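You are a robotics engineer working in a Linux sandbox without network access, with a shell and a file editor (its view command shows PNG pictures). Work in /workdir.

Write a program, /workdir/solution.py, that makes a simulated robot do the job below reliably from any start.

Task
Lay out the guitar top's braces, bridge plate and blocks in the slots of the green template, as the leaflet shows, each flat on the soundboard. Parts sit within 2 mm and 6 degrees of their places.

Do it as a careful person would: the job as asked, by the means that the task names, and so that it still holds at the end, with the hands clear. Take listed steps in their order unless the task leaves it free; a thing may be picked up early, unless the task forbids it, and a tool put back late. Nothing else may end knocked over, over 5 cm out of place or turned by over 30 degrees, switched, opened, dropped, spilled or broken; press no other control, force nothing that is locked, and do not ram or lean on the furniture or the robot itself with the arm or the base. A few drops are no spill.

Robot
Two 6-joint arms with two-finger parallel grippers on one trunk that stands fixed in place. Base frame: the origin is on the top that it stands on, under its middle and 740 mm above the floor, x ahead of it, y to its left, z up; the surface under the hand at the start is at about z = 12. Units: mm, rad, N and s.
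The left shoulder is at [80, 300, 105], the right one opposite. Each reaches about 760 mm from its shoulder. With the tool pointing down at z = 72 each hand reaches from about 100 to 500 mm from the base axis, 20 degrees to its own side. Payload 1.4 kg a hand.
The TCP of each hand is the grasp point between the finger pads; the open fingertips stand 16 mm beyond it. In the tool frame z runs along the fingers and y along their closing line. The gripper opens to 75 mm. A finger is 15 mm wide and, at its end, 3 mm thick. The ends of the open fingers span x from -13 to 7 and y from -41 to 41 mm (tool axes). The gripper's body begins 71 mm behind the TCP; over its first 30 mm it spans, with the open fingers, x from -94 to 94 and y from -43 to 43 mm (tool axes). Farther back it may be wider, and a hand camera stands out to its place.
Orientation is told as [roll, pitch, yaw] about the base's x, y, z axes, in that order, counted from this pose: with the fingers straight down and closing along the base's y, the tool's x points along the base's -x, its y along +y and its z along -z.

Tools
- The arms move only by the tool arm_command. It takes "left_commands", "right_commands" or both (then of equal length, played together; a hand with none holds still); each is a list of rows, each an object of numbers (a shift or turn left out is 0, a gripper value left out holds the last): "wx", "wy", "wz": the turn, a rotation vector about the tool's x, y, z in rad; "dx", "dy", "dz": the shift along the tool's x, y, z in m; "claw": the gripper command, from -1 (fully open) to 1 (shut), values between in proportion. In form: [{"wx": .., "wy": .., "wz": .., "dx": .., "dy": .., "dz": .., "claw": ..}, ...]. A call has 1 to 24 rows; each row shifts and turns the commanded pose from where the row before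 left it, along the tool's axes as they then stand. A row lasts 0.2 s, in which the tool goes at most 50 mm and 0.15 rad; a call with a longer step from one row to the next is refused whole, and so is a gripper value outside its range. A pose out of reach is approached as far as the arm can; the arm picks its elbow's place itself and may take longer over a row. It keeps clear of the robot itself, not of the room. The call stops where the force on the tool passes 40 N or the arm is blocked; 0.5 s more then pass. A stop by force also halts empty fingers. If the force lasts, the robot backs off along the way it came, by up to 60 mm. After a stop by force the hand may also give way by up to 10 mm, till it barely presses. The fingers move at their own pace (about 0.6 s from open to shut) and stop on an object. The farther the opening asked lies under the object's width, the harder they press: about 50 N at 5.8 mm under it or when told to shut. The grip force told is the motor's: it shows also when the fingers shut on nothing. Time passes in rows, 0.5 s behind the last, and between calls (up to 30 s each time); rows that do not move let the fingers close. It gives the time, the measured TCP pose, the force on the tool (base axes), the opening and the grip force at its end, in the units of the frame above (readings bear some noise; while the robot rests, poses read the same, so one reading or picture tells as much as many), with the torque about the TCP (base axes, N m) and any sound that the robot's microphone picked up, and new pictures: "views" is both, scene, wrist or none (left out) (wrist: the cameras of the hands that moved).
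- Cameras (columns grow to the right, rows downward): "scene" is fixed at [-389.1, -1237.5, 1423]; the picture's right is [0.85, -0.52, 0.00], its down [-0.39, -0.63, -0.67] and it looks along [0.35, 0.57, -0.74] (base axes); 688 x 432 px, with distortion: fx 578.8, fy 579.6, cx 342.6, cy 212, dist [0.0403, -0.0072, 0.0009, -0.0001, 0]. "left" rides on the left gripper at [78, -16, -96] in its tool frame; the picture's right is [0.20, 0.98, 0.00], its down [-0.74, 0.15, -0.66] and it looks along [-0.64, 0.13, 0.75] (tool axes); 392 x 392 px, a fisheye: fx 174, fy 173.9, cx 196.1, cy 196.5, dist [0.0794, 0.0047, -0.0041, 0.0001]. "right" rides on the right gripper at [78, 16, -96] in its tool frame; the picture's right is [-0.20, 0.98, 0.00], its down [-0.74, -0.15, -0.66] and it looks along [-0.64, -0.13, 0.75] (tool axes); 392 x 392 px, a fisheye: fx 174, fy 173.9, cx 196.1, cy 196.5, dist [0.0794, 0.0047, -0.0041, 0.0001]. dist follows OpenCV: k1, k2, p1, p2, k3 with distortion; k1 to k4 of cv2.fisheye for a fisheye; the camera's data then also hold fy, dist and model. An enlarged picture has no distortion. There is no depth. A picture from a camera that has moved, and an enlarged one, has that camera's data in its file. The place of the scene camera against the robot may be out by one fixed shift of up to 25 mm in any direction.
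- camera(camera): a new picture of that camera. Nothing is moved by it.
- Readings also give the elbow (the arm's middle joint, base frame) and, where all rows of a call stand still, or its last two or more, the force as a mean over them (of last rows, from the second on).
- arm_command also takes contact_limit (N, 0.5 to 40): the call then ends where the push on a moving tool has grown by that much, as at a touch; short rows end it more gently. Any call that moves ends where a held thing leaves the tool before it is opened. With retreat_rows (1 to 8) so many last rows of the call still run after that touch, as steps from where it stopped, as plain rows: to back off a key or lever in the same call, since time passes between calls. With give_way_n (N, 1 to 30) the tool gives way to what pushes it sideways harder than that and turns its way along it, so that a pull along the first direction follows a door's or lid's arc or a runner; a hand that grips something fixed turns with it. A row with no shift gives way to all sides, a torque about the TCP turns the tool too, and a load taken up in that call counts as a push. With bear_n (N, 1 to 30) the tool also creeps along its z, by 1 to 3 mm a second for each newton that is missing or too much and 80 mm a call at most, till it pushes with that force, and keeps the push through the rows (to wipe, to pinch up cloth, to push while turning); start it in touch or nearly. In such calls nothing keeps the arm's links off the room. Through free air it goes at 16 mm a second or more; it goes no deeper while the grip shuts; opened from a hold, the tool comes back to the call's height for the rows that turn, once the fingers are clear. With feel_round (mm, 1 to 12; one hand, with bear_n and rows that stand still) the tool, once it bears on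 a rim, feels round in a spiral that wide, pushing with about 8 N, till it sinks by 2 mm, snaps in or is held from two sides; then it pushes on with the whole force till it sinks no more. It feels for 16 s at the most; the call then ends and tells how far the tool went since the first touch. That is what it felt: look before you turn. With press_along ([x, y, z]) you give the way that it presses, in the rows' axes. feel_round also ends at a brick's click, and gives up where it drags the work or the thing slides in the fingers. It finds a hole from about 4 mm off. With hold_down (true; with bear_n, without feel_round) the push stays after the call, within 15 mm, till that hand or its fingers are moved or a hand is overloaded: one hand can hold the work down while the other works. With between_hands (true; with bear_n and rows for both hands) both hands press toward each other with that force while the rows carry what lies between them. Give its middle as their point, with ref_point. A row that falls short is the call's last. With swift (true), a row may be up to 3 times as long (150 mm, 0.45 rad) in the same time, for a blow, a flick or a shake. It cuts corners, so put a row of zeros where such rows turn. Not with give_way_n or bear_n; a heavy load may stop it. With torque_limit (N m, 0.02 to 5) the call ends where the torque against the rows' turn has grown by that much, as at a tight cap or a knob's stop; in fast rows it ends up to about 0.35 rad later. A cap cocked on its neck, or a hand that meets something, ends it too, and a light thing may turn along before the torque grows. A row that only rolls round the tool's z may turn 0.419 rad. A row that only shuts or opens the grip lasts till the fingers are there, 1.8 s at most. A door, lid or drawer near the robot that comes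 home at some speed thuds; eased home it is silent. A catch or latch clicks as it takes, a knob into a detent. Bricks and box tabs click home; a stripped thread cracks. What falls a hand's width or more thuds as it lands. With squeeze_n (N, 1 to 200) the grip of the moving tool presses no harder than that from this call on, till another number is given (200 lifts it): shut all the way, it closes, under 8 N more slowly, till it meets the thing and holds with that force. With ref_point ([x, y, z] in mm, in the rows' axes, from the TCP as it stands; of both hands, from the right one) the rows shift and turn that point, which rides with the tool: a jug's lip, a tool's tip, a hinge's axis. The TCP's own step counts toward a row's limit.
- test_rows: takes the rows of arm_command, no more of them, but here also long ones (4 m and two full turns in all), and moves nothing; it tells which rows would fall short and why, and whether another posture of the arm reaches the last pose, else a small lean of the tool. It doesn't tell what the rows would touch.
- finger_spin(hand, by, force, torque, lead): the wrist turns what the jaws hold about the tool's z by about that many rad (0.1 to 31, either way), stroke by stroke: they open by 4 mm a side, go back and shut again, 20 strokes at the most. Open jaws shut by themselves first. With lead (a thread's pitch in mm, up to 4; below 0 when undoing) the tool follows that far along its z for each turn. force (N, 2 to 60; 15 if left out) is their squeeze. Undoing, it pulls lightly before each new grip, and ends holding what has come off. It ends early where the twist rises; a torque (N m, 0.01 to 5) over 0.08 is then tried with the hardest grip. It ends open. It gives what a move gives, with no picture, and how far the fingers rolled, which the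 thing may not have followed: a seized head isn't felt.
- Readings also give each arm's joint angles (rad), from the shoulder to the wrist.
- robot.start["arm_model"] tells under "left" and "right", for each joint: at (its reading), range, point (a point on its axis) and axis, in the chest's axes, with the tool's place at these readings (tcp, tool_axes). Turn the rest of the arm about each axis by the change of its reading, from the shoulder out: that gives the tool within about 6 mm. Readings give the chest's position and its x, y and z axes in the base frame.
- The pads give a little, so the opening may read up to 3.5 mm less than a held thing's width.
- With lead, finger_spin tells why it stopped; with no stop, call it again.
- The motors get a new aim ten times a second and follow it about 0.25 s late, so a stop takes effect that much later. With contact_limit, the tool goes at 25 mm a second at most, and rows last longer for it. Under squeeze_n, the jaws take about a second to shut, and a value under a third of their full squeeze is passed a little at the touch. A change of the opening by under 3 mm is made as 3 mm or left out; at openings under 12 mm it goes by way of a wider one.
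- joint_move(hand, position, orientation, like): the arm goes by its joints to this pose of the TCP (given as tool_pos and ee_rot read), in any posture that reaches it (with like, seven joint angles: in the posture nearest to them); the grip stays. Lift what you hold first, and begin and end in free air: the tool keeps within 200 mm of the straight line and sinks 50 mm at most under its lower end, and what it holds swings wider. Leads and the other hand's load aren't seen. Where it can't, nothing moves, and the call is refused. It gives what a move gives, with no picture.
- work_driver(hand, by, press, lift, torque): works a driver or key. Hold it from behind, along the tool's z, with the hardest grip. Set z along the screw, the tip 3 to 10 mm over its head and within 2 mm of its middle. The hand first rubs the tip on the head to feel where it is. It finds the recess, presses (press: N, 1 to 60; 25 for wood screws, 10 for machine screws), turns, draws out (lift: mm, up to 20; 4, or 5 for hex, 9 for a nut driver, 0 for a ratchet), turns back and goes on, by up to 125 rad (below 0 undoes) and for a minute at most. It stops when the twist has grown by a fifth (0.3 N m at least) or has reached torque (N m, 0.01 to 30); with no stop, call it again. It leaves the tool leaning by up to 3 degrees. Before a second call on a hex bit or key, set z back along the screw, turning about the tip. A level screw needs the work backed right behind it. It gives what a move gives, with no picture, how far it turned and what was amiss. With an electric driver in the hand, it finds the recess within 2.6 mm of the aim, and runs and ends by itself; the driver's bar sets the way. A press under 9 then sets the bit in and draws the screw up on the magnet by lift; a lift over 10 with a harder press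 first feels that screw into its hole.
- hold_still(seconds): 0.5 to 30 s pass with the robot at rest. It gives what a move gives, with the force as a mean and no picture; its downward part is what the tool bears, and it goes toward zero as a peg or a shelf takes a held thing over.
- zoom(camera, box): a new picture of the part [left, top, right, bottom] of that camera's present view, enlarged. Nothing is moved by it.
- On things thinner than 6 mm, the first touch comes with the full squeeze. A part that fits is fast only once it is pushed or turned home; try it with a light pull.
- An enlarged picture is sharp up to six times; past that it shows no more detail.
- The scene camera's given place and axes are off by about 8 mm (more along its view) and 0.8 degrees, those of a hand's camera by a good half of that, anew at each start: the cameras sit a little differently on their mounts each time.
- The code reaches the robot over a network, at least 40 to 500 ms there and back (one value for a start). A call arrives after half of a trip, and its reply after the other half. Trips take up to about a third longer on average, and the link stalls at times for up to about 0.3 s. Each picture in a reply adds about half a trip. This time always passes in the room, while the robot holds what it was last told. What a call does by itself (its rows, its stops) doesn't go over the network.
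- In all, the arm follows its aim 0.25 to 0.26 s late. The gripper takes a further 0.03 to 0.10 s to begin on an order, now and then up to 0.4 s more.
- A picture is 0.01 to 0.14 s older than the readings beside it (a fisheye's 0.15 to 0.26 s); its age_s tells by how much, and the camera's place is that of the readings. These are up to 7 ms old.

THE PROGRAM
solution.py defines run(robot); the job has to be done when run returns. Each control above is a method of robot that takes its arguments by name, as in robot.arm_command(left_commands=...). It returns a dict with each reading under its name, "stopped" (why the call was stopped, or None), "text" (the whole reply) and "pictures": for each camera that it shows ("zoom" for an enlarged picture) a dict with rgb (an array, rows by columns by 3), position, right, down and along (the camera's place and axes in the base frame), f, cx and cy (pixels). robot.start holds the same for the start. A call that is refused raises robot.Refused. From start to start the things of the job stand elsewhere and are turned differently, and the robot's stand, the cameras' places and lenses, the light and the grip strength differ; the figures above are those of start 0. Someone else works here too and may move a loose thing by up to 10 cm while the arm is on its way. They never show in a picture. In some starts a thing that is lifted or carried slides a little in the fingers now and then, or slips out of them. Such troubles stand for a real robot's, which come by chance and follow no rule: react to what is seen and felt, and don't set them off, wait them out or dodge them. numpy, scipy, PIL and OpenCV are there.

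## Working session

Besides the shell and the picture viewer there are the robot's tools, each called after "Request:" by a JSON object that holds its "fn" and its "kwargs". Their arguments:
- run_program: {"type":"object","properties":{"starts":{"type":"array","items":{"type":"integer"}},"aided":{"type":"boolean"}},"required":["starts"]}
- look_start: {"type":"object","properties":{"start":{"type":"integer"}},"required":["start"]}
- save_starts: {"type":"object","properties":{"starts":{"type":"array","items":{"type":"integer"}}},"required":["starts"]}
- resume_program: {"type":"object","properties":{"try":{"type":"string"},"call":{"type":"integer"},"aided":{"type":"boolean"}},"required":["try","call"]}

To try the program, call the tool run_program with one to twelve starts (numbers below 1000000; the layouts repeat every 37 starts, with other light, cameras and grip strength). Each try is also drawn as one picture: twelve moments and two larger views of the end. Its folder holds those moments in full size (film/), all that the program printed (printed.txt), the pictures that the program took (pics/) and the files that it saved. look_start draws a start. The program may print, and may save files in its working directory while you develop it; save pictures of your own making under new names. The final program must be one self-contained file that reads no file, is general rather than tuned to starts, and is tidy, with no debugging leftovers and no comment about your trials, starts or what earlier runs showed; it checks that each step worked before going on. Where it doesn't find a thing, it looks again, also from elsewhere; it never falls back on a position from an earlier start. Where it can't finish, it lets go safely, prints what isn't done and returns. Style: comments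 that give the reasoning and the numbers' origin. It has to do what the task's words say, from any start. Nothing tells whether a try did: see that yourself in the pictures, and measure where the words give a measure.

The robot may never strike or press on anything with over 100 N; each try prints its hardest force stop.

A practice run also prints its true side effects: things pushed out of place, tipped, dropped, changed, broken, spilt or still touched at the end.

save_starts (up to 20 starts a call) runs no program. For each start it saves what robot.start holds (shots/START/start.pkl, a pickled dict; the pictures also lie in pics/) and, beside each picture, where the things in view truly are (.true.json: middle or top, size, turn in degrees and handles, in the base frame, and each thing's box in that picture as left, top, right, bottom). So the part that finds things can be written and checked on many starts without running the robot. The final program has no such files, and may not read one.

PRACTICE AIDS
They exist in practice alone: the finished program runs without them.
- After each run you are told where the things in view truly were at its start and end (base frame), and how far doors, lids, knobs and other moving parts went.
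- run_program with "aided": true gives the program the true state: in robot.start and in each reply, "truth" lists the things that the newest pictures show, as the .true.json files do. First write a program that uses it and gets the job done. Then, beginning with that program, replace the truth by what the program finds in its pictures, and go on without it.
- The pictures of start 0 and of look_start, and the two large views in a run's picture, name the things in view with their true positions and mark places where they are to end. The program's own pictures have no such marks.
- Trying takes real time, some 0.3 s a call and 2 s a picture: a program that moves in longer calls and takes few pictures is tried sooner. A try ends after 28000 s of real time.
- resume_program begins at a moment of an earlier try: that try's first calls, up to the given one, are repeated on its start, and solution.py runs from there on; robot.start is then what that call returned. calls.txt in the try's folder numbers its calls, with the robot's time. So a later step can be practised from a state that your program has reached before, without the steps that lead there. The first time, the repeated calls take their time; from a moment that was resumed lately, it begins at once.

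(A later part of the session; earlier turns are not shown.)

View /workdir/view/a.png

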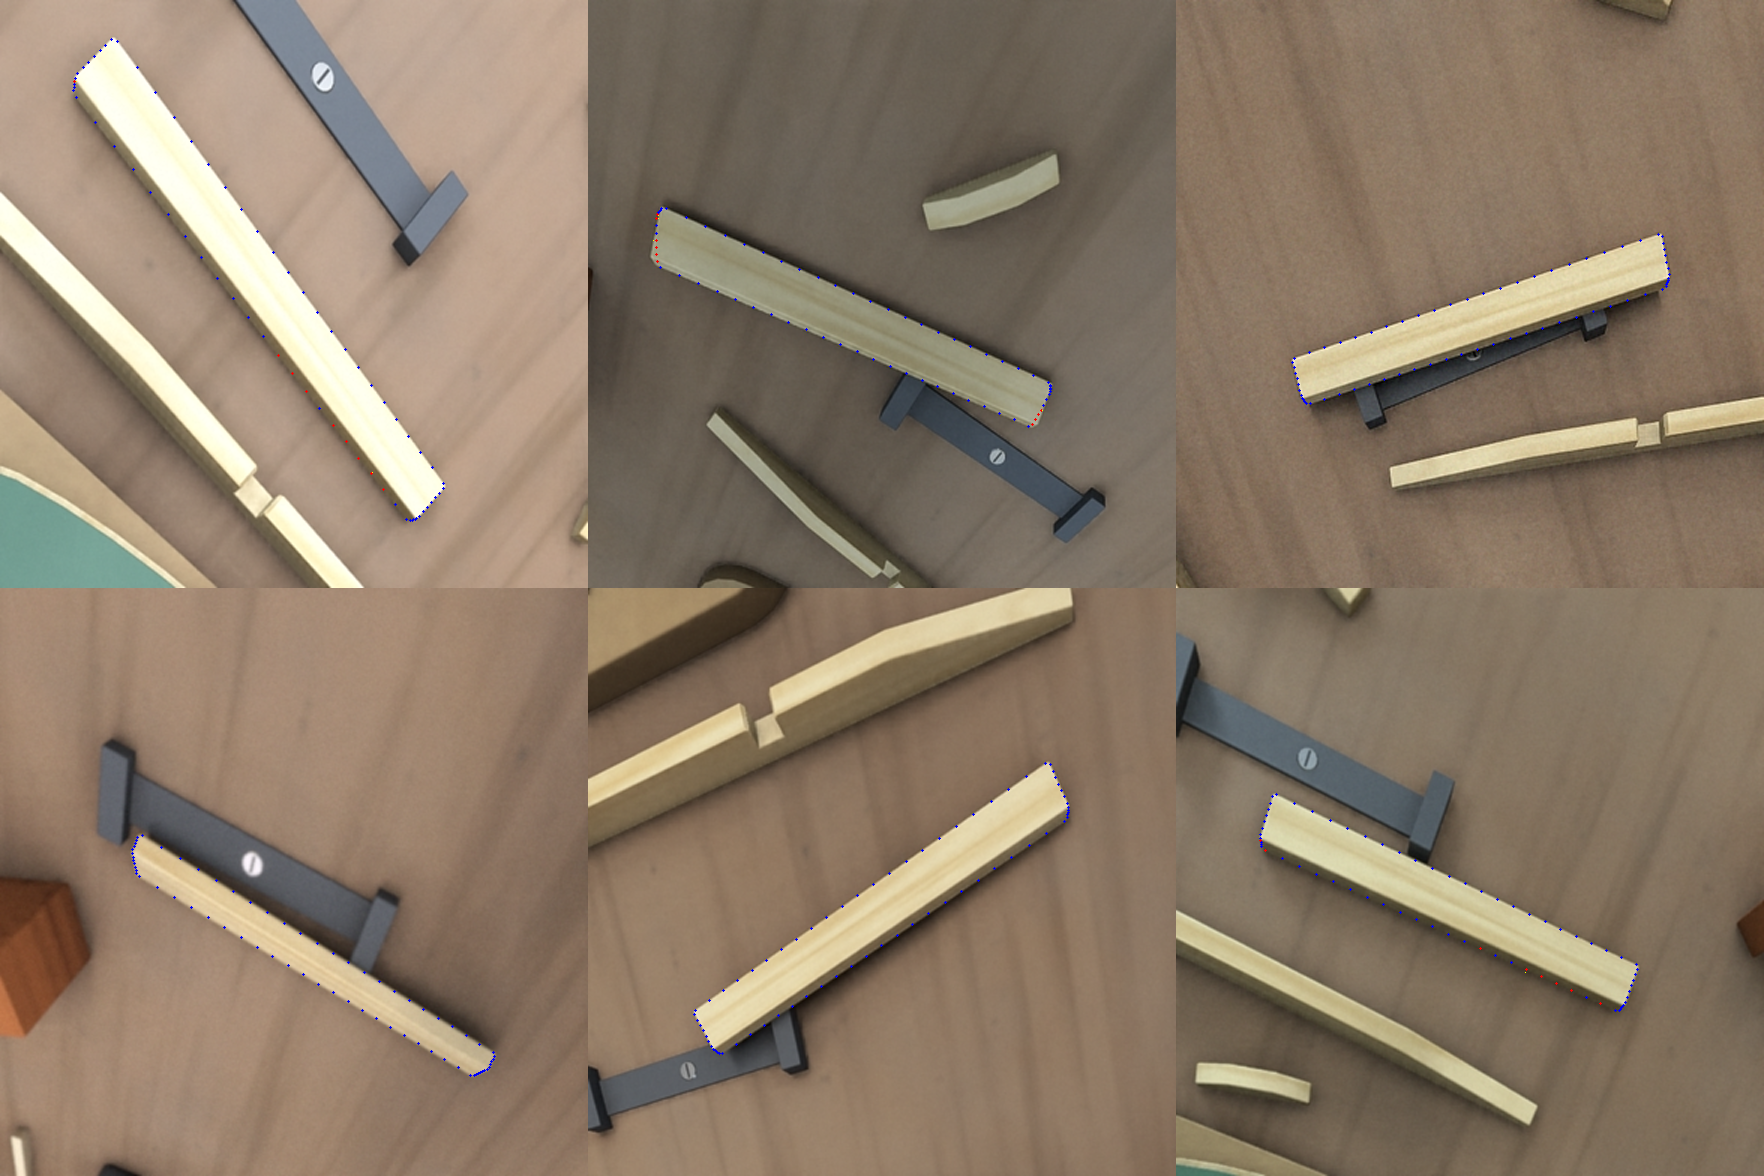

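```bash
cd /workdir; ls; wc -l src/*.py dev/*.py
```

```text
build.py
dev
pics
runs
shots
solution.py
src
start0
view
   167 src/10_geometry.py
    98 src/20_kit.py
   319 src/30_vision.py
    79 src/35_parts.py
   163 src/40_arm.py
   168 src/50_space.py
   102 src/60_survey.py
    12 dev/an2.py
    28 dev/an3.py
    36 dev/an4.py
    21 dev/camx.py
    41 dev/devlog.py
    19 dev/e5.py
    28 dev/e6.py
     7 dev/e7.py
    21 dev/exp1.py
    20 dev/exp2.py
    27 dev/exp3.py
    29 dev/exp4.py
    80 dev/kin.py
    27 dev/layouts.py
    42 dev/lib.py
    16 dev/mont.py
    18 dev/plot.py
    22 dev/t1.py
    36 dev/t2.py
    10 dev/t3.py
    36 dev/t4.py
    11 dev/t5.py
    17 dev/t6.py
    62 dev/tfit0.py
    74 dev/tm.py
    12 dev/v1.py
  1848 total
```

```bash
cd /workdir; cat src/00*.py src/10*.py src/20*.py
```

```text
import itertools

import cv2
import numpy as np
from scipy.ndimage import distance_transform_edt, gaussian_filter1d, map_coordinates
from scipy.optimize import least_squares
from scipy.sparse.csgraph import dijkstra
from scipy.spatial import ConvexHull
from scipy.spatial.transform import Rotation

# ----------------------------------------------------------------------------------------------
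# Geometry. Units are mm and rad; a pose is a 4 x 4 matrix.
# ----------------------------------------------------------------------------------------------

UP = np.array([0.0, 0.0, 1.0])
TOOL_DOWN = np.diag([-1.0, 1.0, -1.0, 1.0])  # the tool's axes at zero roll, pitch and yaw


def shift(x=0.0, y=0.0, z=0.0):
    """A translation; arrays give a stack of them."""
    pose = np.tile(np.eye(4), np.broadcast(x, y, z).shape + (1, 1))
    pose[..., 0, 3], pose[..., 1, 3], pose[..., 2, 3] = x, y, z
    return pose


def turn(axis, angle):
    """A rotation about x, y or z (axis 0, 1, 2); an array gives a stack of them."""
    i, j = (axis + 1) % 3, (axis + 2) % 3
    pose = np.tile(np.eye(4), np.shape(angle) + (1, 1))
    pose[..., i, i] = pose[..., j, j] = np.cos(angle)
    pose[..., j, i] = np.sin(angle)
    pose[..., i, j] = -pose[..., j, i]
    return pose


def flat_pose(x, y, z, yaw):
    return shift(x, y, z) @ turn(2, yaw)


def frame(axes, origin):
    """The pose whose axes are nearest to the given columns."""
    u, _, v = np.linalg.svd(axes)
    pose = shift(*origin)
    pose[:3, :3] = u @ v
    return pose


def inverse(pose):
    return np.linalg.inv(pose)


def place(pose, points):
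    return np.asarray(points, float) @ pose[:3, :3].T + pose[:3, 3]


def place_each(poses, points):
    return points @ np.swapaxes(poses[..., :3, :3], -1, -2) + poses[..., None, :3, 3]


def from_twist(twist):
    """A pose from six numbers: a shift and a rotation vector."""
    pose = np.eye(4)
    pose[:3, 3] = twist[:3]
    pose[:3, :3] = cv2.Rodrigues(np.array(twist[3:6], float))[0]
    return pose


def to_twist(pose):
    return np.concatenate([pose[..., :3, 3], Rotation.from_matrix(pose[..., :3, :3]).as_rotvec()], -1)


def yaw_of(pose):
    return np.arctan2(pose[1, 0], pose[0, 0])


def norm(vectors):
    return np.linalg.norm(vectors, axis=-1)


def unit(vectors):
    return vectors / (norm(vectors)[..., None] + 1e-12)


def dot(a, b):
    return (a * b).sum(-1)


def wrap(angle):
    return (angle + np.pi) % (2 * np.pi) - np.pi


def segment_distance(points, a, b):
    along = np.clip(dot(points - a, b - a) / (dot(b - a, b - a) + 1e-9), 0, 1)
    return norm(points - a - along[..., None] * (b - a))


def box_distance(points, pose, low, high):
    """Distance from a box given in the axes of a pose; below zero inside it."""
    local = place(inverse(pose), points)
    beyond = np.maximum(low - local, local - high)
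    return norm(np.maximum(beyond, 0)) + np.minimum(beyond.max(-1), 0)


class Linkage:
    """Closed-form kinematics of one arm, with its lengths and ranges from the robot's arm_model.

    The six angles are: azimuth, three bends in the arm's upright plane, the hand's sideways
    lean and its spin. The last two axes meet in one point, the wrist, which lies in that plane.
    """

    def __init__(self, model, chest):
        real = [i for i, (low, high) in enumerate(model["range"]) if high > low]
        points = place(chest, model["point"])[real]
        axes = np.array(model["axis"])[real] @ chest[:3, :3].T
        tool = chest @ frame(np.transpose(model["tool_axes"]), model["tcp"])
        wrist = points[5] + axes[5] * dot(points[4] - points[5], axes[5])
        self.foot = np.array([*points[0, :2], 0.0])
        self.shoulder = shift(norm(points[1, :2] - points[0, :2]), 0, points[1, 2])
        self.lengths = norm(np.diff([*points[1:4], wrist], axis=0))
        self.wrist_in_tool = place(inverse(tool), wrist)
        angles = self.solve(tool)
        sense = np.sign(dot(self.jacobian(angles)[3:].T, axes))
        spans = np.array(model["range"])[real] - np.array(model["at"])[real, None]
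        self.low, self.high = np.sort(angles[:, None] + sense[:, None] * spans).T

    def frames(self, q):
        """The frames at the foot, shoulder, elbow, forearm's end, wrist and TCP."""
        q = np.asarray(q, float)
        foot = shift(*self.foot) @ turn(2, q[..., 0])
        shoulder = foot @ self.shoulder @ turn(1, q[..., 1])
        elbow = shoulder @ shift(z=self.lengths[0]) @ turn(1, q[..., 2])
        forearm = elbow @ shift(z=self.lengths[1]) @ turn(1, q[..., 3] - np.pi)
        wrist = forearm @ shift(z=-self.lengths[2]) @ turn(0, q[..., 4])
        tool = wrist @ turn(2, q[..., 5]) @ TOOL_DOWN @ shift(*-self.wrist_in_tool)
        return foot, shoulder, elbow, forearm, wrist, tool

    def tool(self, q):
        return self.frames(q)[-1]

    def jacobian(self, q):
        """Shift of the TCP and turn of the tool (base axes) for each joint's turn."""
        frames = self.frames(q)
        columns = []
        for link, axis in ((0, 2), (1, 1), (2, 1), (3, 1), (4, 0), (4, 2)):
            direction = frames[link][:3, axis]
            columns.append([*np.cross(direction, frames[-1][:3, 3] - frames[link][:3, 3]), *direction])
        return np.transpose(columns)

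    def solve(self, tool):
        """Joint angles for tool poses; for those out of reach the elbow comes out straight."""
        wrist = tool[..., :3, 3] + tool[..., :3, :3] @ self.wrist_in_tool - self.foot
        azimuth = np.arctan2(wrist[..., 1], wrist[..., 0])
        hand = turn(2, -azimuth) @ tool @ TOOL_DOWN
        pitch = np.arctan2(hand[..., 0, 2], hand[..., 2, 2])
        lean = -np.arcsin(np.clip(hand[..., 1, 2], -1, 1))
        spin = np.arctan2(hand[..., 1, 0], hand[..., 1, 1])
        upper, fore, last = self.lengths
        out = norm(wrist[..., :2]) + last * np.sin(pitch) - self.shoulder[0, 3]
        up = wrist[..., 2] + last * np.cos(pitch) - self.shoulder[2, 3]
        cosine = (out ** 2 + up ** 2 - upper ** 2 - fore ** 2) / (2 * upper * fore)
        elbow = np.arccos(np.clip(cosine, -1, 1))
        shoulder = np.arctan2(out, up) - np.arctan2(fore * np.sin(elbow), upper + fore * np.cos(elbow))
        return np.stack([azimuth, shoulder, elbow, np.pi + pitch - shoulder - elbow, lean, spin], -1)

    def room(self, q):
        """The angle left to the nearest limit. A nearly straight elbow counts as one: it steers badly."""
        return np.minimum(np.minimum(q - self.low, self.high - q).min(-1), q[..., 2] - 0.3)


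# ----------------------------------------------------------------------------------------------
# The kit, measured in enlarged pictures of the parts and the template.
# A part's frame lies in the middle of its underside: x along it, y across it (the way it is
# gripped), z up. The template's frame lies on its upper face where the two long slots cross,
# with x toward the end block.
# ----------------------------------------------------------------------------------------------

TEMPLATE_HEIGHT = 19.0  # upper face over the bench
SLOT_DEPTH = 4.0
BOARD = (np.array([-190.0, -159.0, -TEMPLATE_HEIGHT]), np.array([230.0, 159.0, 0.0]))  # with all on it
SOUND_HOLE = (-64.0, 35.0)  # x of its middle, radius
HALF_OUTLINE = np.array([
    (-183.1, 0.0), (-182.5, 24.0), (-181.0, 43.0), (-178.7, 58.5), (-176.1, 69.8), (-171.6, 80.4),
    (-164.6, 90.8), (-155.6, 99.9), (-145.4, 107.4), (-135.2, 112.4), (-123.1, 115.6), (-110.5, 116.1),
    (-98.0, 114.4), (-86.6, 112.0), (-75.5, 108.8), (-65.8, 105.1), (-56.2, 100.5), (-47.0, 97.9),
    (-37.5, 97.1), (-29.5, 98.2), (-20.5, 101.3), (-12.2, 104.9), (-3.4, 109.3), (5.5, 114.4),
    (14.0, 119.9), (23.6, 125.4), (35.4, 131.4), (45.4, 136.0), (57.3, 140.8), (68.5, 144.4),
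    (81.1, 147.5), (93.0, 149.6), (105.7, 150.9), (119.4, 150.9), (131.4, 149.7), (143.3, 147.3),
    (156.3, 143.4), (167.8, 137.8), (178.5, 130.0), (188.2, 120.4), (197.0, 108.8), (203.9, 97.4),
    (210.0, 84.4), (214.8, 70.5), (218.2, 55.6), (220.5, 41.0), (222.1, 25.2), (222.9, 10.0), (223.0, 0.0)])
OUTLINE = np.vstack([HALF_OUTLINE, HALF_OUTLINE[-2:0:-1] * [1, -1]])
NOTCH_X = -40.0  # both cross braces are notched 100 mm from their end at the sound hole
EDGE_ROUNDING = 0.6


class Shape:
    """A convex wooden part. Its top slopes down over `taper` mm to a height of `toe` at the ends."""

    def __init__(self, name, size, wood, taper=0.0, toe=0.0, notch=None, footprint=None, play=(0.6, 0.4)):
        self.name, self.wood, self.notch, self.taper = name, wood, notch, taper
        self.size, self.rounding = np.array(size, float), EDGE_ROUNDING
        self.length, self.width, self.height = self.size
        self.play = np.array(play)  # room in its slot at each end and each side
        self.reversible = notch is None and footprint is None
        if footprint is None:
            footprint = np.array([(1, 1), (-1, 1), (-1, -1), (1, -1)]) * self.size[:2] / 2
        self.footprint = np.array(footprint, float)
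        levels = [(0, 0), (0, toe), (taper, self.height)] if taper else [(0, 0), (0, self.height)]
        self.corners = np.array([(x - np.sign(x) * inset, y, z) for inset, z in levels for x, y in self.footprint])
        self.middle = np.array([0, 0, self.height / 2])
        spine = np.linspace(-self.length / 2, self.length / 2, int(self.length / 20) + 2)[1:-1]
        self.outline = np.vstack([self.corners, np.outer(spine, (1, 0, 0))])  # for clearance checks
        hull = ConvexHull(self.corners)
        self.planes = np.unique(hull.equations.round(6), axis=0)
        # Points along all edges, each with the edge's direction and the normals of its two faces.
        on_plane = np.abs(self.corners @ self.planes[:, :3].T + self.planes[:, 3]) < 1e-2
        samples = []
        for i, j in itertools.combinations(range(len(self.corners)), 2):
            faces = self.planes[on_plane[i] & on_plane[j], :3]
            if len(faces) == 2:
                span = self.corners[j] - self.corners[i]
                count = int(np.clip(np.sqrt(4 * norm(span)), 2, norm(span) / 1.2))
                for along in np.linspace(1.2, norm(span) - 1.2, count):
                    samples.append([self.corners[i] + unit(span) * along, unit(span), *faces])
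        self.edge_points, self.edge_ways, self.faces_a, self.faces_b = np.transpose(samples, (1, 0, 2))

    def distance(self, points):
        """About how far points (in the part's frame) lie outside it; never too much."""
        return (points @ self.planes[:, :3].T + self.planes[:, 3]).max(-1)


FLAT_BRACE = Shape("flat brace", (140, 15, 6.5), "pale")
BRIDGE_PLATE = Shape("bridge plate", (112, 34, 4), "red", play=(0.5, 0.5),
                     footprint=[(56, -17), (56, -11), (28, 17), (-28, 17), (-56, -11), (-56, -17)])
LOWER_CROSS = Shape("lower cross brace", (280, 8, 16), "pale", 60, 5, notch="up")
UPPER_CROSS = Shape("upper cross brace", (280, 8, 16), "pale", 60, 5, notch="down")
LONG_FINGER = Shape("long finger brace", (58, 7, 12), "pale", 18, 5)
SHORT_FINGER = Shape("short finger brace", (40, 7, 12), "pale", 12, 5)
LONG_TONE = Shape("long tone bar", (170, 7, 14), "pale", 50, 5)
SHORT_TONE = Shape("short tone bar", (130, 7, 14), "pale", 40, 5)
TRANSVERSE = Shape("transverse bar", (190, 12, 16), "pale", 57, 5)
NECK_BLOCK = Shape("neck block", (56, 26, 58), "red", play=(0.4, 0.6))
END_BLOCK = Shape("end block", (56, 15, 66), "red", play=(0.4, 0.6))


class Slot:
    def __init__(self, shape, turned, x, y, yaw):
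        """A slot at (x, y, yaw in degrees) in the template's axes turned by so many degrees."""
        self.shape = shape
        self.seat = turn(2, np.radians(turned)) @ flat_pose(x, y, -SLOT_DEPTH, np.radians(yaw))
        rim = shape.footprint * (1 + 2 * shape.play / shape.size[:2])
        self.rim = place(self.seat, np.c_[rim, np.zeros(len(rim))])[:, :2]


# In the order of the leaflet's steps 2 to 8.
SLOTS = [
    Slot(FLAT_BRACE, 0, -137, 0, 90), Slot(BRIDGE_PLATE, 0, 59, 0, 90),
    Slot(LOWER_CROSS, 45, 40, 0, 0),
    Slot(UPPER_CROSS, -45, 40, 0, 0),
    Slot(LONG_FINGER, 45, 84, 38, 90), Slot(SHORT_FINGER, 45, 130, 29, 90),
    Slot(LONG_FINGER, -45, 84, -38, 90), Slot(SHORT_FINGER, -45, 130, -29, 90),
    Slot(LONG_TONE, 0, 125, -12, -70), Slot(SHORT_TONE, 0, 152, 30, -70),
    Slot(TRANSVERSE, 0, -114, 0, 90),
    Slot(NECK_BLOCK, 0, -163, 0, 90), Slot(END_BLOCK, 0, 208, 0, 90),
]
SHAPES = list(dict.fromkeys(slot.shape for slot in SLOTS))cat: 'src/00*.py': No such file or directory
```

```bash
cd /workdir; cat src/30*.py src/35*.py
```

```text
# ----------------------------------------------------------------------------------------------
# Pictures, and fitting a model's edges to them
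# ----------------------------------------------------------------------------------------------

FINGERTIP_Z = 16.0  # the fingertips' place along the tool's z
FINGERTIP_X = (-5.0, 7.0)  # the span of their flat end
# A finger's cross-sections, from pictures of it: tool z, tool x of its back edge, its thickness.
FINGER_SECTIONS = np.array([(FINGERTIP_Z, FINGERTIP_X[0], 3), (-14, -37, 8), (-40, -85, 20), (-56, -94, 26)])


def hull_planes(points):
    return np.unique(ConvexHull(points).equations.round(6), axis=0)


def moved_planes(planes, pose):
    return planes @ inverse(pose)


FINGER_PIECES = [hull_planes([(x, y, z) for z, back, thick in pair for x in (back, FINGERTIP_X[1]) for y in (0, thick)])
                 for pair in zip(FINGER_SECTIONS, FINGER_SECTIONS[1:])]
GRIPPER_BODY = hull_planes(list(itertools.product((-94, 7), (-50, 50), (-56, -260))))


def gripper_solids(tool, opening):
    """The gripper as convex pieces, each given by its planes in the base frame."""
    solids = [moved_planes(GRIPPER_BODY, tool)]
    for side in (-1, 1):
        finger = tool @ np.diag([1, side, 1, 1]) @ shift(y=opening / 2)
        solids += [moved_planes(piece, finger) for piece in FINGER_PIECES]
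    return solids


def hidden(eye, points, solids, margin):
    """Which points lie behind or in one of the convex solids, these being grown by the margin."""
    result = np.zeros(points.shape[:-1], bool)
    for planes in solids:
        at_eye = planes[:, :3] @ eye + planes[:, 3] - margin
        fall = at_eye - (points @ planes[:, :3].T + planes[:, 3] - margin)
        crossing = at_eye / np.where(fall == 0, 1e-9, fall)
        result |= np.where(fall >= 0, crossing, 0).max(-1) < np.minimum(np.where(fall < 0, crossing, 1).min(-1), 1)
    return result


def sample(image, pixels, outside=0.0):
    flat = np.ascontiguousarray(pixels.reshape(len(pixels), -1, 2), np.float32)
    values = cv2.remap(image, flat, None, cv2.INTER_LINEAR, borderValue=(outside,) * 4)
    return values.reshape(pixels.shape[:-1] + image.shape[2:])


def greenness(rgb):
    """About 0.2 on the template, 0 on grey and pale things, -0.1 on the bench."""
    return (rgb[..., 1] - rgb[..., 0]) / (rgb[..., 1] + rgb[..., 0] + 20)


class View:
    """A picture with its lens, and with the state of the arm if a hand's camera took it."""

    def __init__(self, picture, arm=None):
        self.rgb = picture["rgb"].astype(np.float32)
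        self.size = np.array(self.rgb.shape[1::-1])
        self.focal = np.array([picture["f"], picture.get("fy", picture["f"])])
        self.centre = np.array([picture["cx"], picture["cy"]])
        self.lens, self.dist = picture.get("model"), picture.get("dist")
        self.pose = frame(np.transpose([picture[axis] for axis in ("right", "down", "along")]), picture["position"])
        self.gripper = []
        self.number = picture.get("number")  #DEV
        if arm is not None:
            self.side, self.q, self.opening = arm.side, arm.q, arm.opening
            self.anchor(arm)

    def anchor(self, arm):
        """Set the camera's pose by the arm's present calibration."""
        self.tool = arm.tool_at(self.q)
        self.pose = self.tool @ arm.mount
        self.gripper = gripper_solids(self.tool, self.opening)

    @property
    def eye(self):
        return self.pose[:3, 3]

    def project(self, points):
        local = (points - self.eye) @ self.pose[:3, :3]
        if self.lens == "fisheye":
            radius = norm(local[..., :2]) + 1e-9
            angle = np.arctan2(radius, local[..., 2])
            bent = angle * np.polyval([*self.dist[::-1], 1], np.minimum(angle ** 2, 2))
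            plane = local[..., :2] * (bent / radius)[..., None]
        else:
            plane = local[..., :2] / np.maximum(local[..., 2:], 1e-3)
            if self.lens is not None:  # the tangential terms come to under half a pixel
                square = np.minimum(dot(plane, plane), 2)[..., None]
                plane = plane * (1 + square * (self.dist[0] + square * self.dist[1]))
        return plane * self.focal + self.centre

    def rays(self, pixels):
        plane = (pixels - self.centre) / self.focal
        radius = norm(plane)[..., None] + 1e-9
        angles = np.linspace(0, 1.35, 400)
        probes = place(self.pose, np.c_[np.sin(angles), 0 * angles, np.cos(angles)])
        angle = np.interp(radius, (self.project(probes)[:, 0] - self.centre[0]) / self.focal[0], angles)
        return np.concatenate([plane / radius * np.sin(angle), np.cos(angle)], -1) @ self.pose[:3, :3].T

    def on_level(self, pixels, z):
        """Where the pixels' rays meet a level plane."""
        rays = self.rays(pixels)
        return self.eye + rays * ((z - self.eye[2]) / np.minimum(rays[..., 2:], -0.02))

    def framed(self, pixels, border=3):
        inside = ((pixels > border) & (pixels < self.size - 1 - border)).all(-1)
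        if self.lens == "fisheye":  # its image circle is 1.2 focal lengths in radius
            inside &= norm(pixels - self.centre) < 1.2 * self.focal[0] - border
        return inside

    def shows(self, points, solids=(), margin=1.5):
        return self.framed(self.project(points)) & ~hidden(self.eye, points, [*self.gripper, *solids], margin)

    def clear_pixels(self, margin):
        """A mask of the pixels that show neither the gripper nor the rim of the lens."""
        coarse = np.stack(np.meshgrid(*(np.arange(1.5, n, 4) for n in self.size)), -1)
        clear = self.framed(coarse, 0) & ~hidden(self.eye, self.eye + 400 * self.rays(coarse), self.gripper, margin)
        return cv2.resize(clear.astype(np.float32), self.size) > 0.8


class Fit:
    """A fitted pose, the share of visible edge points that agree with it, and its information."""

    def __init__(self, pose, share=0.0, count=0, information=None, error=np.inf):
        self.pose, self.share, self.count, self.information, self.error = pose, share, count, information, error


def slope_of(profiles):
    return gaussian_filter1d(profiles, 1.6, axis=1, order=1, mode="nearest")


def find_edges(target, view, pose, reach):
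    """Search across each of the target's visible edge points, up to `reach` mm, for its edge.

    Gives the points, the edges' normals and places in the picture (nan if not found), and the
    pixels per mm.
    """
    points, ways, outward, kinds = target.edges(view, pose)
    there = place(pose, points)
    pixels = view.project(there)
    normals = unit((view.project(place(pose, points + 0.3 * ways)) - pixels)[:, ::-1] * [1, -1])
    normals *= np.sign(dot(view.project(place(pose, points + 0.3 * outward)) - pixels, normals))[:, None]
    scale = norm(edge_gradient(view, pose, points, normals))
    if len(points) == 0:
        return points, normals, pixels, scale
    limit = np.clip(reach * scale, 1.5, 40)[:, None]
    steps = np.arange(-np.ceil(limit.max()) - 3, np.ceil(limit.max()) + 3.1, 0.5)
    lines = pixels[:, None] + normals[:, None] * steps[:, None]
    profiles = np.mean([sample(view.rgb, lines + normals[:, None, ::-1] * [aside, -aside]) for aside in (-1.3, 0, 1.3)], 0)
    smooth = gaussian_filter1d(profiles, 1.2, axis=1, mode="nearest")
    slope, plausible = target.judge(view, profiles, np.roll(smooth, 4, 1), np.roll(smooth, -4, 1), kinds)
    peaks = (slope >= np.roll(slope, 1, 1)) & (slope > np.roll(slope, -1, 1)) & (abs(steps) <= limit)
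    merit = peaks * plausible * np.sqrt(abs(slope)) / (1 + 2 * (steps / limit) ** 2)
    best, rows = np.clip(merit.argmax(1), 1, len(steps) - 2), np.arange(len(points))
    before, at, after = slope[rows, best - 1], slope[rows, best], slope[rows, best + 1]
    offset = steps[best] + 0.25 * (before - after) / np.minimum(before - 2 * at + after, -1e-6)
    offset[merit.max(1) == 0] = np.nan
    return points, normals, pixels + normals * offset[:, None], scale


def edge_gradient(view, pose, points, normals):
    """Pixels along the normals for each mm that the points move along their own frame's axes."""
    pixels = view.project(place(pose, points + 0.05 * np.vstack([np.zeros(3), np.eye(3)])[:, None]))
    return dot(pixels[1:] - pixels[0], normals).T / 0.05


FREE = (100, 100, 100, 1, 1, 1)


def fit_edges(target, views, pose, reaches, spread=FREE, expected=None):
    """Move a pose till the target's edges lie on those in the views.

    `reaches` are the search widths of the rounds; `spread` is how far (mm and rad, in its own
    axes) the pose may well lie from the expected one. Blur makes bright things look larger, so
    each view has a common offset of its edges as a further unknown.
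    """
    expected = pose if expected is None else expected
    stiffness = np.r_[1 / np.square(spread), np.full(len(views), 1 / 0.3 ** 2)]
    swell = np.zeros(len(views))
    for reach in reaches:
        found = [find_edges(target, view, pose, reach) for view in views]
        scale = np.concatenate([entry[3] for entry in found])
        if len(scale) < 8:
            return Fit(pose)
        # An edge is good to 0.15 px and 0.1 mm. Neighbouring points err alike, so ten count as one.
        noise = np.hypot(0.15, 0.1 * scale)
        tolerance = np.maximum(3 * noise, reach * scale / 3)
        for _ in range(3):
            rows, errors = [], []
            for k, (view, (points, normals, pixels, _)) in enumerate(zip(views, found)):
                gradient = edge_gradient(view, pose, points, normals)
                rows.append(np.c_[gradient, np.cross(points, gradient), np.eye(len(views))[[k] * len(points)]])
                errors.append(dot(view.project(place(pose, points)) - pixels, normals) + swell[k])
            rows, errors = np.vstack(rows), np.nan_to_num(np.concatenate(errors), nan=1e4)
            weights = 1 / (1 + (errors / tolerance) ** 2) ** 2 / (10 * noise ** 2)
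            normal = rows.T @ (rows * weights[:, None]) + np.diag(stiffness)
            strain = np.r_[to_twist(inverse(expected) @ pose), swell]
            step = -np.linalg.solve(normal, rows.T @ (weights * errors) + stiffness * strain)
            pose, swell = pose @ from_twist(step), swell + step[6:]
    agree = abs(errors) < 3.5 * noise
    information = inverse(inverse(normal)[:6, :6])
    return Fit(pose, agree.mean(), agree.sum(), information, np.minimum(abs(errors) / noise, 5).mean())


class Fingers:
    """The outline of both fingers as their own hand's camera sees it, in the tool's frame."""

    OUTER = [(7, 3.05, 13.5), (7, 8.1, -14), (7, 16.75, -34)]
    END = [(6.5, 0.6, 16), (6.5, 2.4, 16)]
    PAD_BEHIND = [(4, 0, 16), (-5, 0, 16), (-15, 0.2, 6)]  # the outline where the pad faces the camera
    PAD_FRONT = [(7, -0.1, 14), (7, -0.1, 0)]

    def edges(self, view, pose):
        eye = place(inverse(pose), view.eye)
        samples = []
        for side in (-1, 1):
            pad = self.PAD_BEHIND if side * eye[1] < view.opening / 2 else self.PAD_FRONT
            for line, outward in ((self.OUTER, (0, 1, 0)), (self.END, (0.7, 0, 0.7)), (pad, (0, -1, 0))):
                line = np.array(line, float) + [0, view.opening / 2, 0]
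                for a, b in zip(line, line[1:]):
                    for along in np.linspace(0.1, 0.9, 12):
                        samples.append(np.array([a + (b - a) * along, unit(b - a), outward]) * [1, side, 1])
        samples = np.array(samples)
        samples = samples[view.framed(view.project(place(pose, samples[:, 0])))]
        return samples[:, 0], samples[:, 1], samples[:, 2], None

    def judge(self, view, profiles, inner, outer, kinds):
        slope = norm(slope_of(profiles))
        grey = np.ptp(inner, axis=-1) < 0.25 * inner.max(-1) + 6
        return slope, grey & (inner.max(-1) < 130) & (outer.max(-1) > inner.max(-1) - 5) & (slope > 1.2)

    def fit(self, views):
        """The tool's pose in views taken from one place at different openings."""
        # The camera sits up to some 12 mm off its told place: try all shifts that show in a picture.
        tool = views[0].tool
        tip = np.array(self.END[0])
        sight = unit(tip - place(inverse(tool), views[0].eye))
        axes = np.array([sight, (0, 1, 0), unit(np.cross(sight, (0, 1, 0)))])
        span = np.arange(-13, 13.1, 0.8125)
        shifts = np.array(list(itertools.product(span[::2], span, span))) @ axes
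        merit = 0
        for view in views:
            points, _, outward, _ = self.edges(view, tool)
            shade = np.log(cv2.GaussianBlur(view.rgb, (0, 0), 1.2) + 10)
            inner, outer = (sample(shade, view.project(place(tool, (points + sign * outward)[1::4, None] + shifts)), np.nan)
                            for sign in (-0.9, 0.9))
            brighter = outer.max(-1) > inner.max(-1)
            merit += np.nan_to_num(brighter * np.tanh(3 * norm(outer - inner)) * (np.ptp(inner, axis=-1) < 0.3)).sum(0)
        start = tool @ shift(*shifts[merit.argmax()])
        return fit_edges(self, views, start, (2, 1.5, 1, 0.7, 0.5), (8, 8, 8, 0.01, 0.01, 0.01), tool)


class Template:
    """The edges of the green template: its outline, the sound hole and the slots still empty."""

    def __init__(self):
        angles = np.radians(np.arange(0, 360, 15))
        hole = np.c_[SOUND_HOLE[0] + SOUND_HOLE[1] * np.cos(angles), SOUND_HOLE[1] * np.sin(angles)]
        self.rims = [slot.rim for slot in SLOTS] + [hole, OUTLINE]  # green lies to the right of each
        samples = []
        for number, rim in enumerate(self.rims):
            for a, b in zip(rim, np.roll(rim, -1, 0)):
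                way, length = unit(b - a), norm(b - a)
                for along in np.linspace(2.2, length - 2.2, max(2, int(length / 4))):
                    samples.append([*(a + way * along), 0, *way, 0, -way[1], way[0], 0, number])
        samples = np.array(samples)
        samples = samples[abs(samples[:, :2]).sum(1) > 9]  # there is no edge where the slots cross
        self.points, self.ways, self.outward = samples[:, :3], samples[:, 3:6], samples[:, 6:9]
        self.rim_numbers = samples[:, 9].astype(int)
        self.solids = []  # what lies or is held over it

    def edges(self, view, pose):
        sight = place(inverse(pose), view.eye) - self.points
        facing = dot(sight, self.outward)
        # Where the green wall of a cut shows, the green ends at that wall's foot.
        points = self.points - np.outer(facing > 0, SLOT_DEPTH * UP)
        # Leave out slots of which too narrow a strip of floor shows to find its two edges apart.
        floor = np.where(self.rim_numbers < len(SLOTS), 7.8, 20) - SLOT_DEPTH * abs(facing) / sight[:, 2]
        strip = norm(view.project(place(pose, points + self.outward)) - view.project(place(pose, points))) * floor
        use = np.flatnonzero(strip > 3)
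        use = use[view.shows(place(pose, points[use]), self.solids, 2.0)]
        return points[use], self.ways[use], self.outward[use], None

    def judge(self, view, profiles, inner, outer, kinds):
        slope = slope_of(profiles[..., 0])
        return slope, (greenness(inner) > 0.06) & (greenness(outer) < greenness(inner) - 0.05) & (slope > 1.5)

    def search(self, view, middle, span, yaws):
        """Slide the template over the view as seen from above; gives the best pose for each yaw, best first."""
        cell = 3.0
        steps = np.arange(-span - 300, span + 300.1, cell)
        ground = np.stack([*np.meshgrid(middle[0] + steps, middle[1] + steps), np.full((len(steps),) * 2, TEMPLATE_HEIGHT)], -1)
        blue = np.maximum(view.rgb[..., 2] - view.rgb[..., 1], 0) / (view.rgb[..., 1] + 10)
        green = np.clip(10 * (greenness(view.rgb) - blue / 2) - 0.3, -1, 1) * view.clear_pixels(10)
        plan = sample(green, view.project(ground))
        found = []
        for yaw in yaws:
            stamp = np.zeros((201, 201), np.float32)
            board = [(BOARD[i][0], BOARD[j][1]) for i, j in ((0, 0), (0, 1), (1, 1), (1, 0))]
            for rim, value in [(np.array(board) * 1.12, -1), (OUTLINE, 1)] + [(rim, -1) for rim in self.rims[:-1]]:
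                corners = rim @ turn(2, yaw)[:2, :2].T / cell + 100
                cv2.fillPoly(stamp, [corners.round().astype(np.int32)], value)
            _, merit, _, (column, row) = cv2.minMaxLoc(cv2.matchTemplate(plan, stamp, cv2.TM_CCORR))
            found.append((merit, flat_pose(*ground[row + 100, column + 100], yaw)))
        return [pose for _, pose in sorted(found, key=lambda entry: -entry[0])]

    def find(self, views, guess, span):
        """Fit the template to views from one place, when it may lie `span` mm off the guess."""
        fit = fit_edges(self, views, guess, (5, 3, 1.5, 1))
        if fit.share < 0.7:
            yaws = yaw_of(guess) + np.radians(np.arange(-8, 8.1, 2))
            for start in self.search(views[0], guess[:2, 3], span, yaws)[:3]:
                fit = max(fit, fit_edges(self, views, start, (12, 8, 5, 3, 1.5, 1)), key=lambda f: f.share)
        return fit


# ----------------------------------------------------------------------------------------------
# Seeing the wooden parts
# ----------------------------------------------------------------------------------------------

def tint(rgb):
    """A hue that neither shade nor the bench's grain changes: pale wood lies some 0.07 over the
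    bench's, red wood 0.15 or more under it, the template far over it."""
    return np.log(rgb + 5) @ np.array([-0.65, 1, -0.35], np.float32)


def warmth(rgb):
    """About 0.3 on the bench and on pale wood, 0 on grey things."""
    return np.log(rgb + 5) @ np.array([1, 0, -1], np.float32)


def wood_masks(view):
    """How much each pixel looks like pale wood, red wood and bare bench (0 to 1)."""
    rgb = cv2.GaussianBlur(view.rgb, (0, 0), 0.8 if view.lens else 1.3)
    hue, warm, clear = tint(rgb), warmth(rgb), view.clear_pixels(2)
    bench = clear & (warm > 0.15) & (abs(hue + 0.035) < 0.055)
    usual_hue, usual_warmth = (np.median(hue[bench]), np.median(warm[bench])) if bench.mean() > 0.1 else (-0.04, 0.3)
    hue, grey = hue - usual_hue, (warm < usual_warmth - 0.17) & (rgb[..., 1] < 235)
    pale = np.clip((hue - 0.02) / 0.03, 0, 1) * ~grey * (greenness(rgb) < 0.05)
    red = np.clip((-hue - 0.05) / 0.05, 0, 1)
    return {"pale": (pale * clear).astype(np.float32), "red": (red * clear).astype(np.float32),
            "bench": ((1 - pale) * (1 - red) * (clear & ~grey & (hue < 0.05))).astype(np.float32)}


class Silhouette:
    """The outline of a part, less what the given solids hide."""

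    def __init__(self, shape, solids=()):
        self.shape, self.solids = shape, solids

    def rim(self, eyes):
        """For eyes in the part's frame: which edge points are on the outline, and the way out of it."""
        shape = self.shape
        sight = eyes[..., None, :] - shape.edge_points
        outward = unit(np.cross(shape.edge_ways, sight))
        outward *= np.sign(dot(outward, shape.faces_a + shape.faces_b))[..., None]
        return dot(sight, shape.faces_a) * dot(sight, shape.faces_b) < 0, outward

    def edges(self, view, pose):
        shape = self.shape
        use, outward = self.rim(place(inverse(pose), view.eye))
        # The outline runs along the rounding of an edge, a little inside the sharp corner.
        axis = (shape.faces_a + shape.faces_b) / (1 + dot(shape.faces_a, shape.faces_b))[:, None]
        points = shape.edge_points + shape.rounding * (outward - axis)
        use &= view.shows(place(pose, points), self.solids)
        return points[use], shape.edge_ways[use], outward[use], None

    def judge(self, view, profiles, inner, outer, kinds):
        change = slope_of(profiles)
        slope = np.hypot(change.mean(-1), 3 * (change[..., 1] - change[..., 0]))
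        step = tint(inner) - tint(outer)
        if self.shape.wood == "red":
            return slope, (tint(inner) < -0.09) & (step < -0.05)
        wooden = (abs(tint(inner) - 0.05) < 0.085) & (warmth(inner) > 0.03) & (slope > 0.6)
        apart = (step > 0.025) | (step < -0.08) | (warmth(inner) - warmth(outer) > 0.12)
        return slope, wooden * np.where(apart, 1, 0.15 * (outer[..., 1] < 0.8 * inner[..., 1]))

    def match(self, view, mask, poses, reach, every=1):
        """For each pose, the share of the outline that has wood `reach` mm inside and none outside."""
        use, outward = self.rim(place_each(inverse(poses), view.eye[None])[:, 0])
        use, outward, points = use[:, ::every], outward[:, ::every], self.shape.edge_points[::every]
        inner, outer = (sample(mask, view.project(place_each(poses, points + way * outward))) for way in (-reach, reach))
        return (use * inner * (1 - outer)).sum(1) / use.sum(1)

    def search(self, view, mask, poses, spread, random):
        """Improve the best of the poses by ever smaller random steps."""
        for scale, reach in ((1, 3), (0.5, 2.5), (0.25, 1.5), (0.12, 1), (0, 0.7)):
            pixels_per_mm = view.focal[0] / norm(poses[0, :3, 3] - view.eye)
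            soft = cv2.GaussianBlur(mask, (0, 0), 0.6 * reach * pixels_per_mm)
            best = poses[np.argsort(-self.match(view, soft, poses, reach, 2))[:5]]
            poses = np.array([*best, *(pose @ from_twist(twist) for pose in best
                                       for twist in random.normal(size=(30, 6)) * spread * scale)])
        return poses[0]
```

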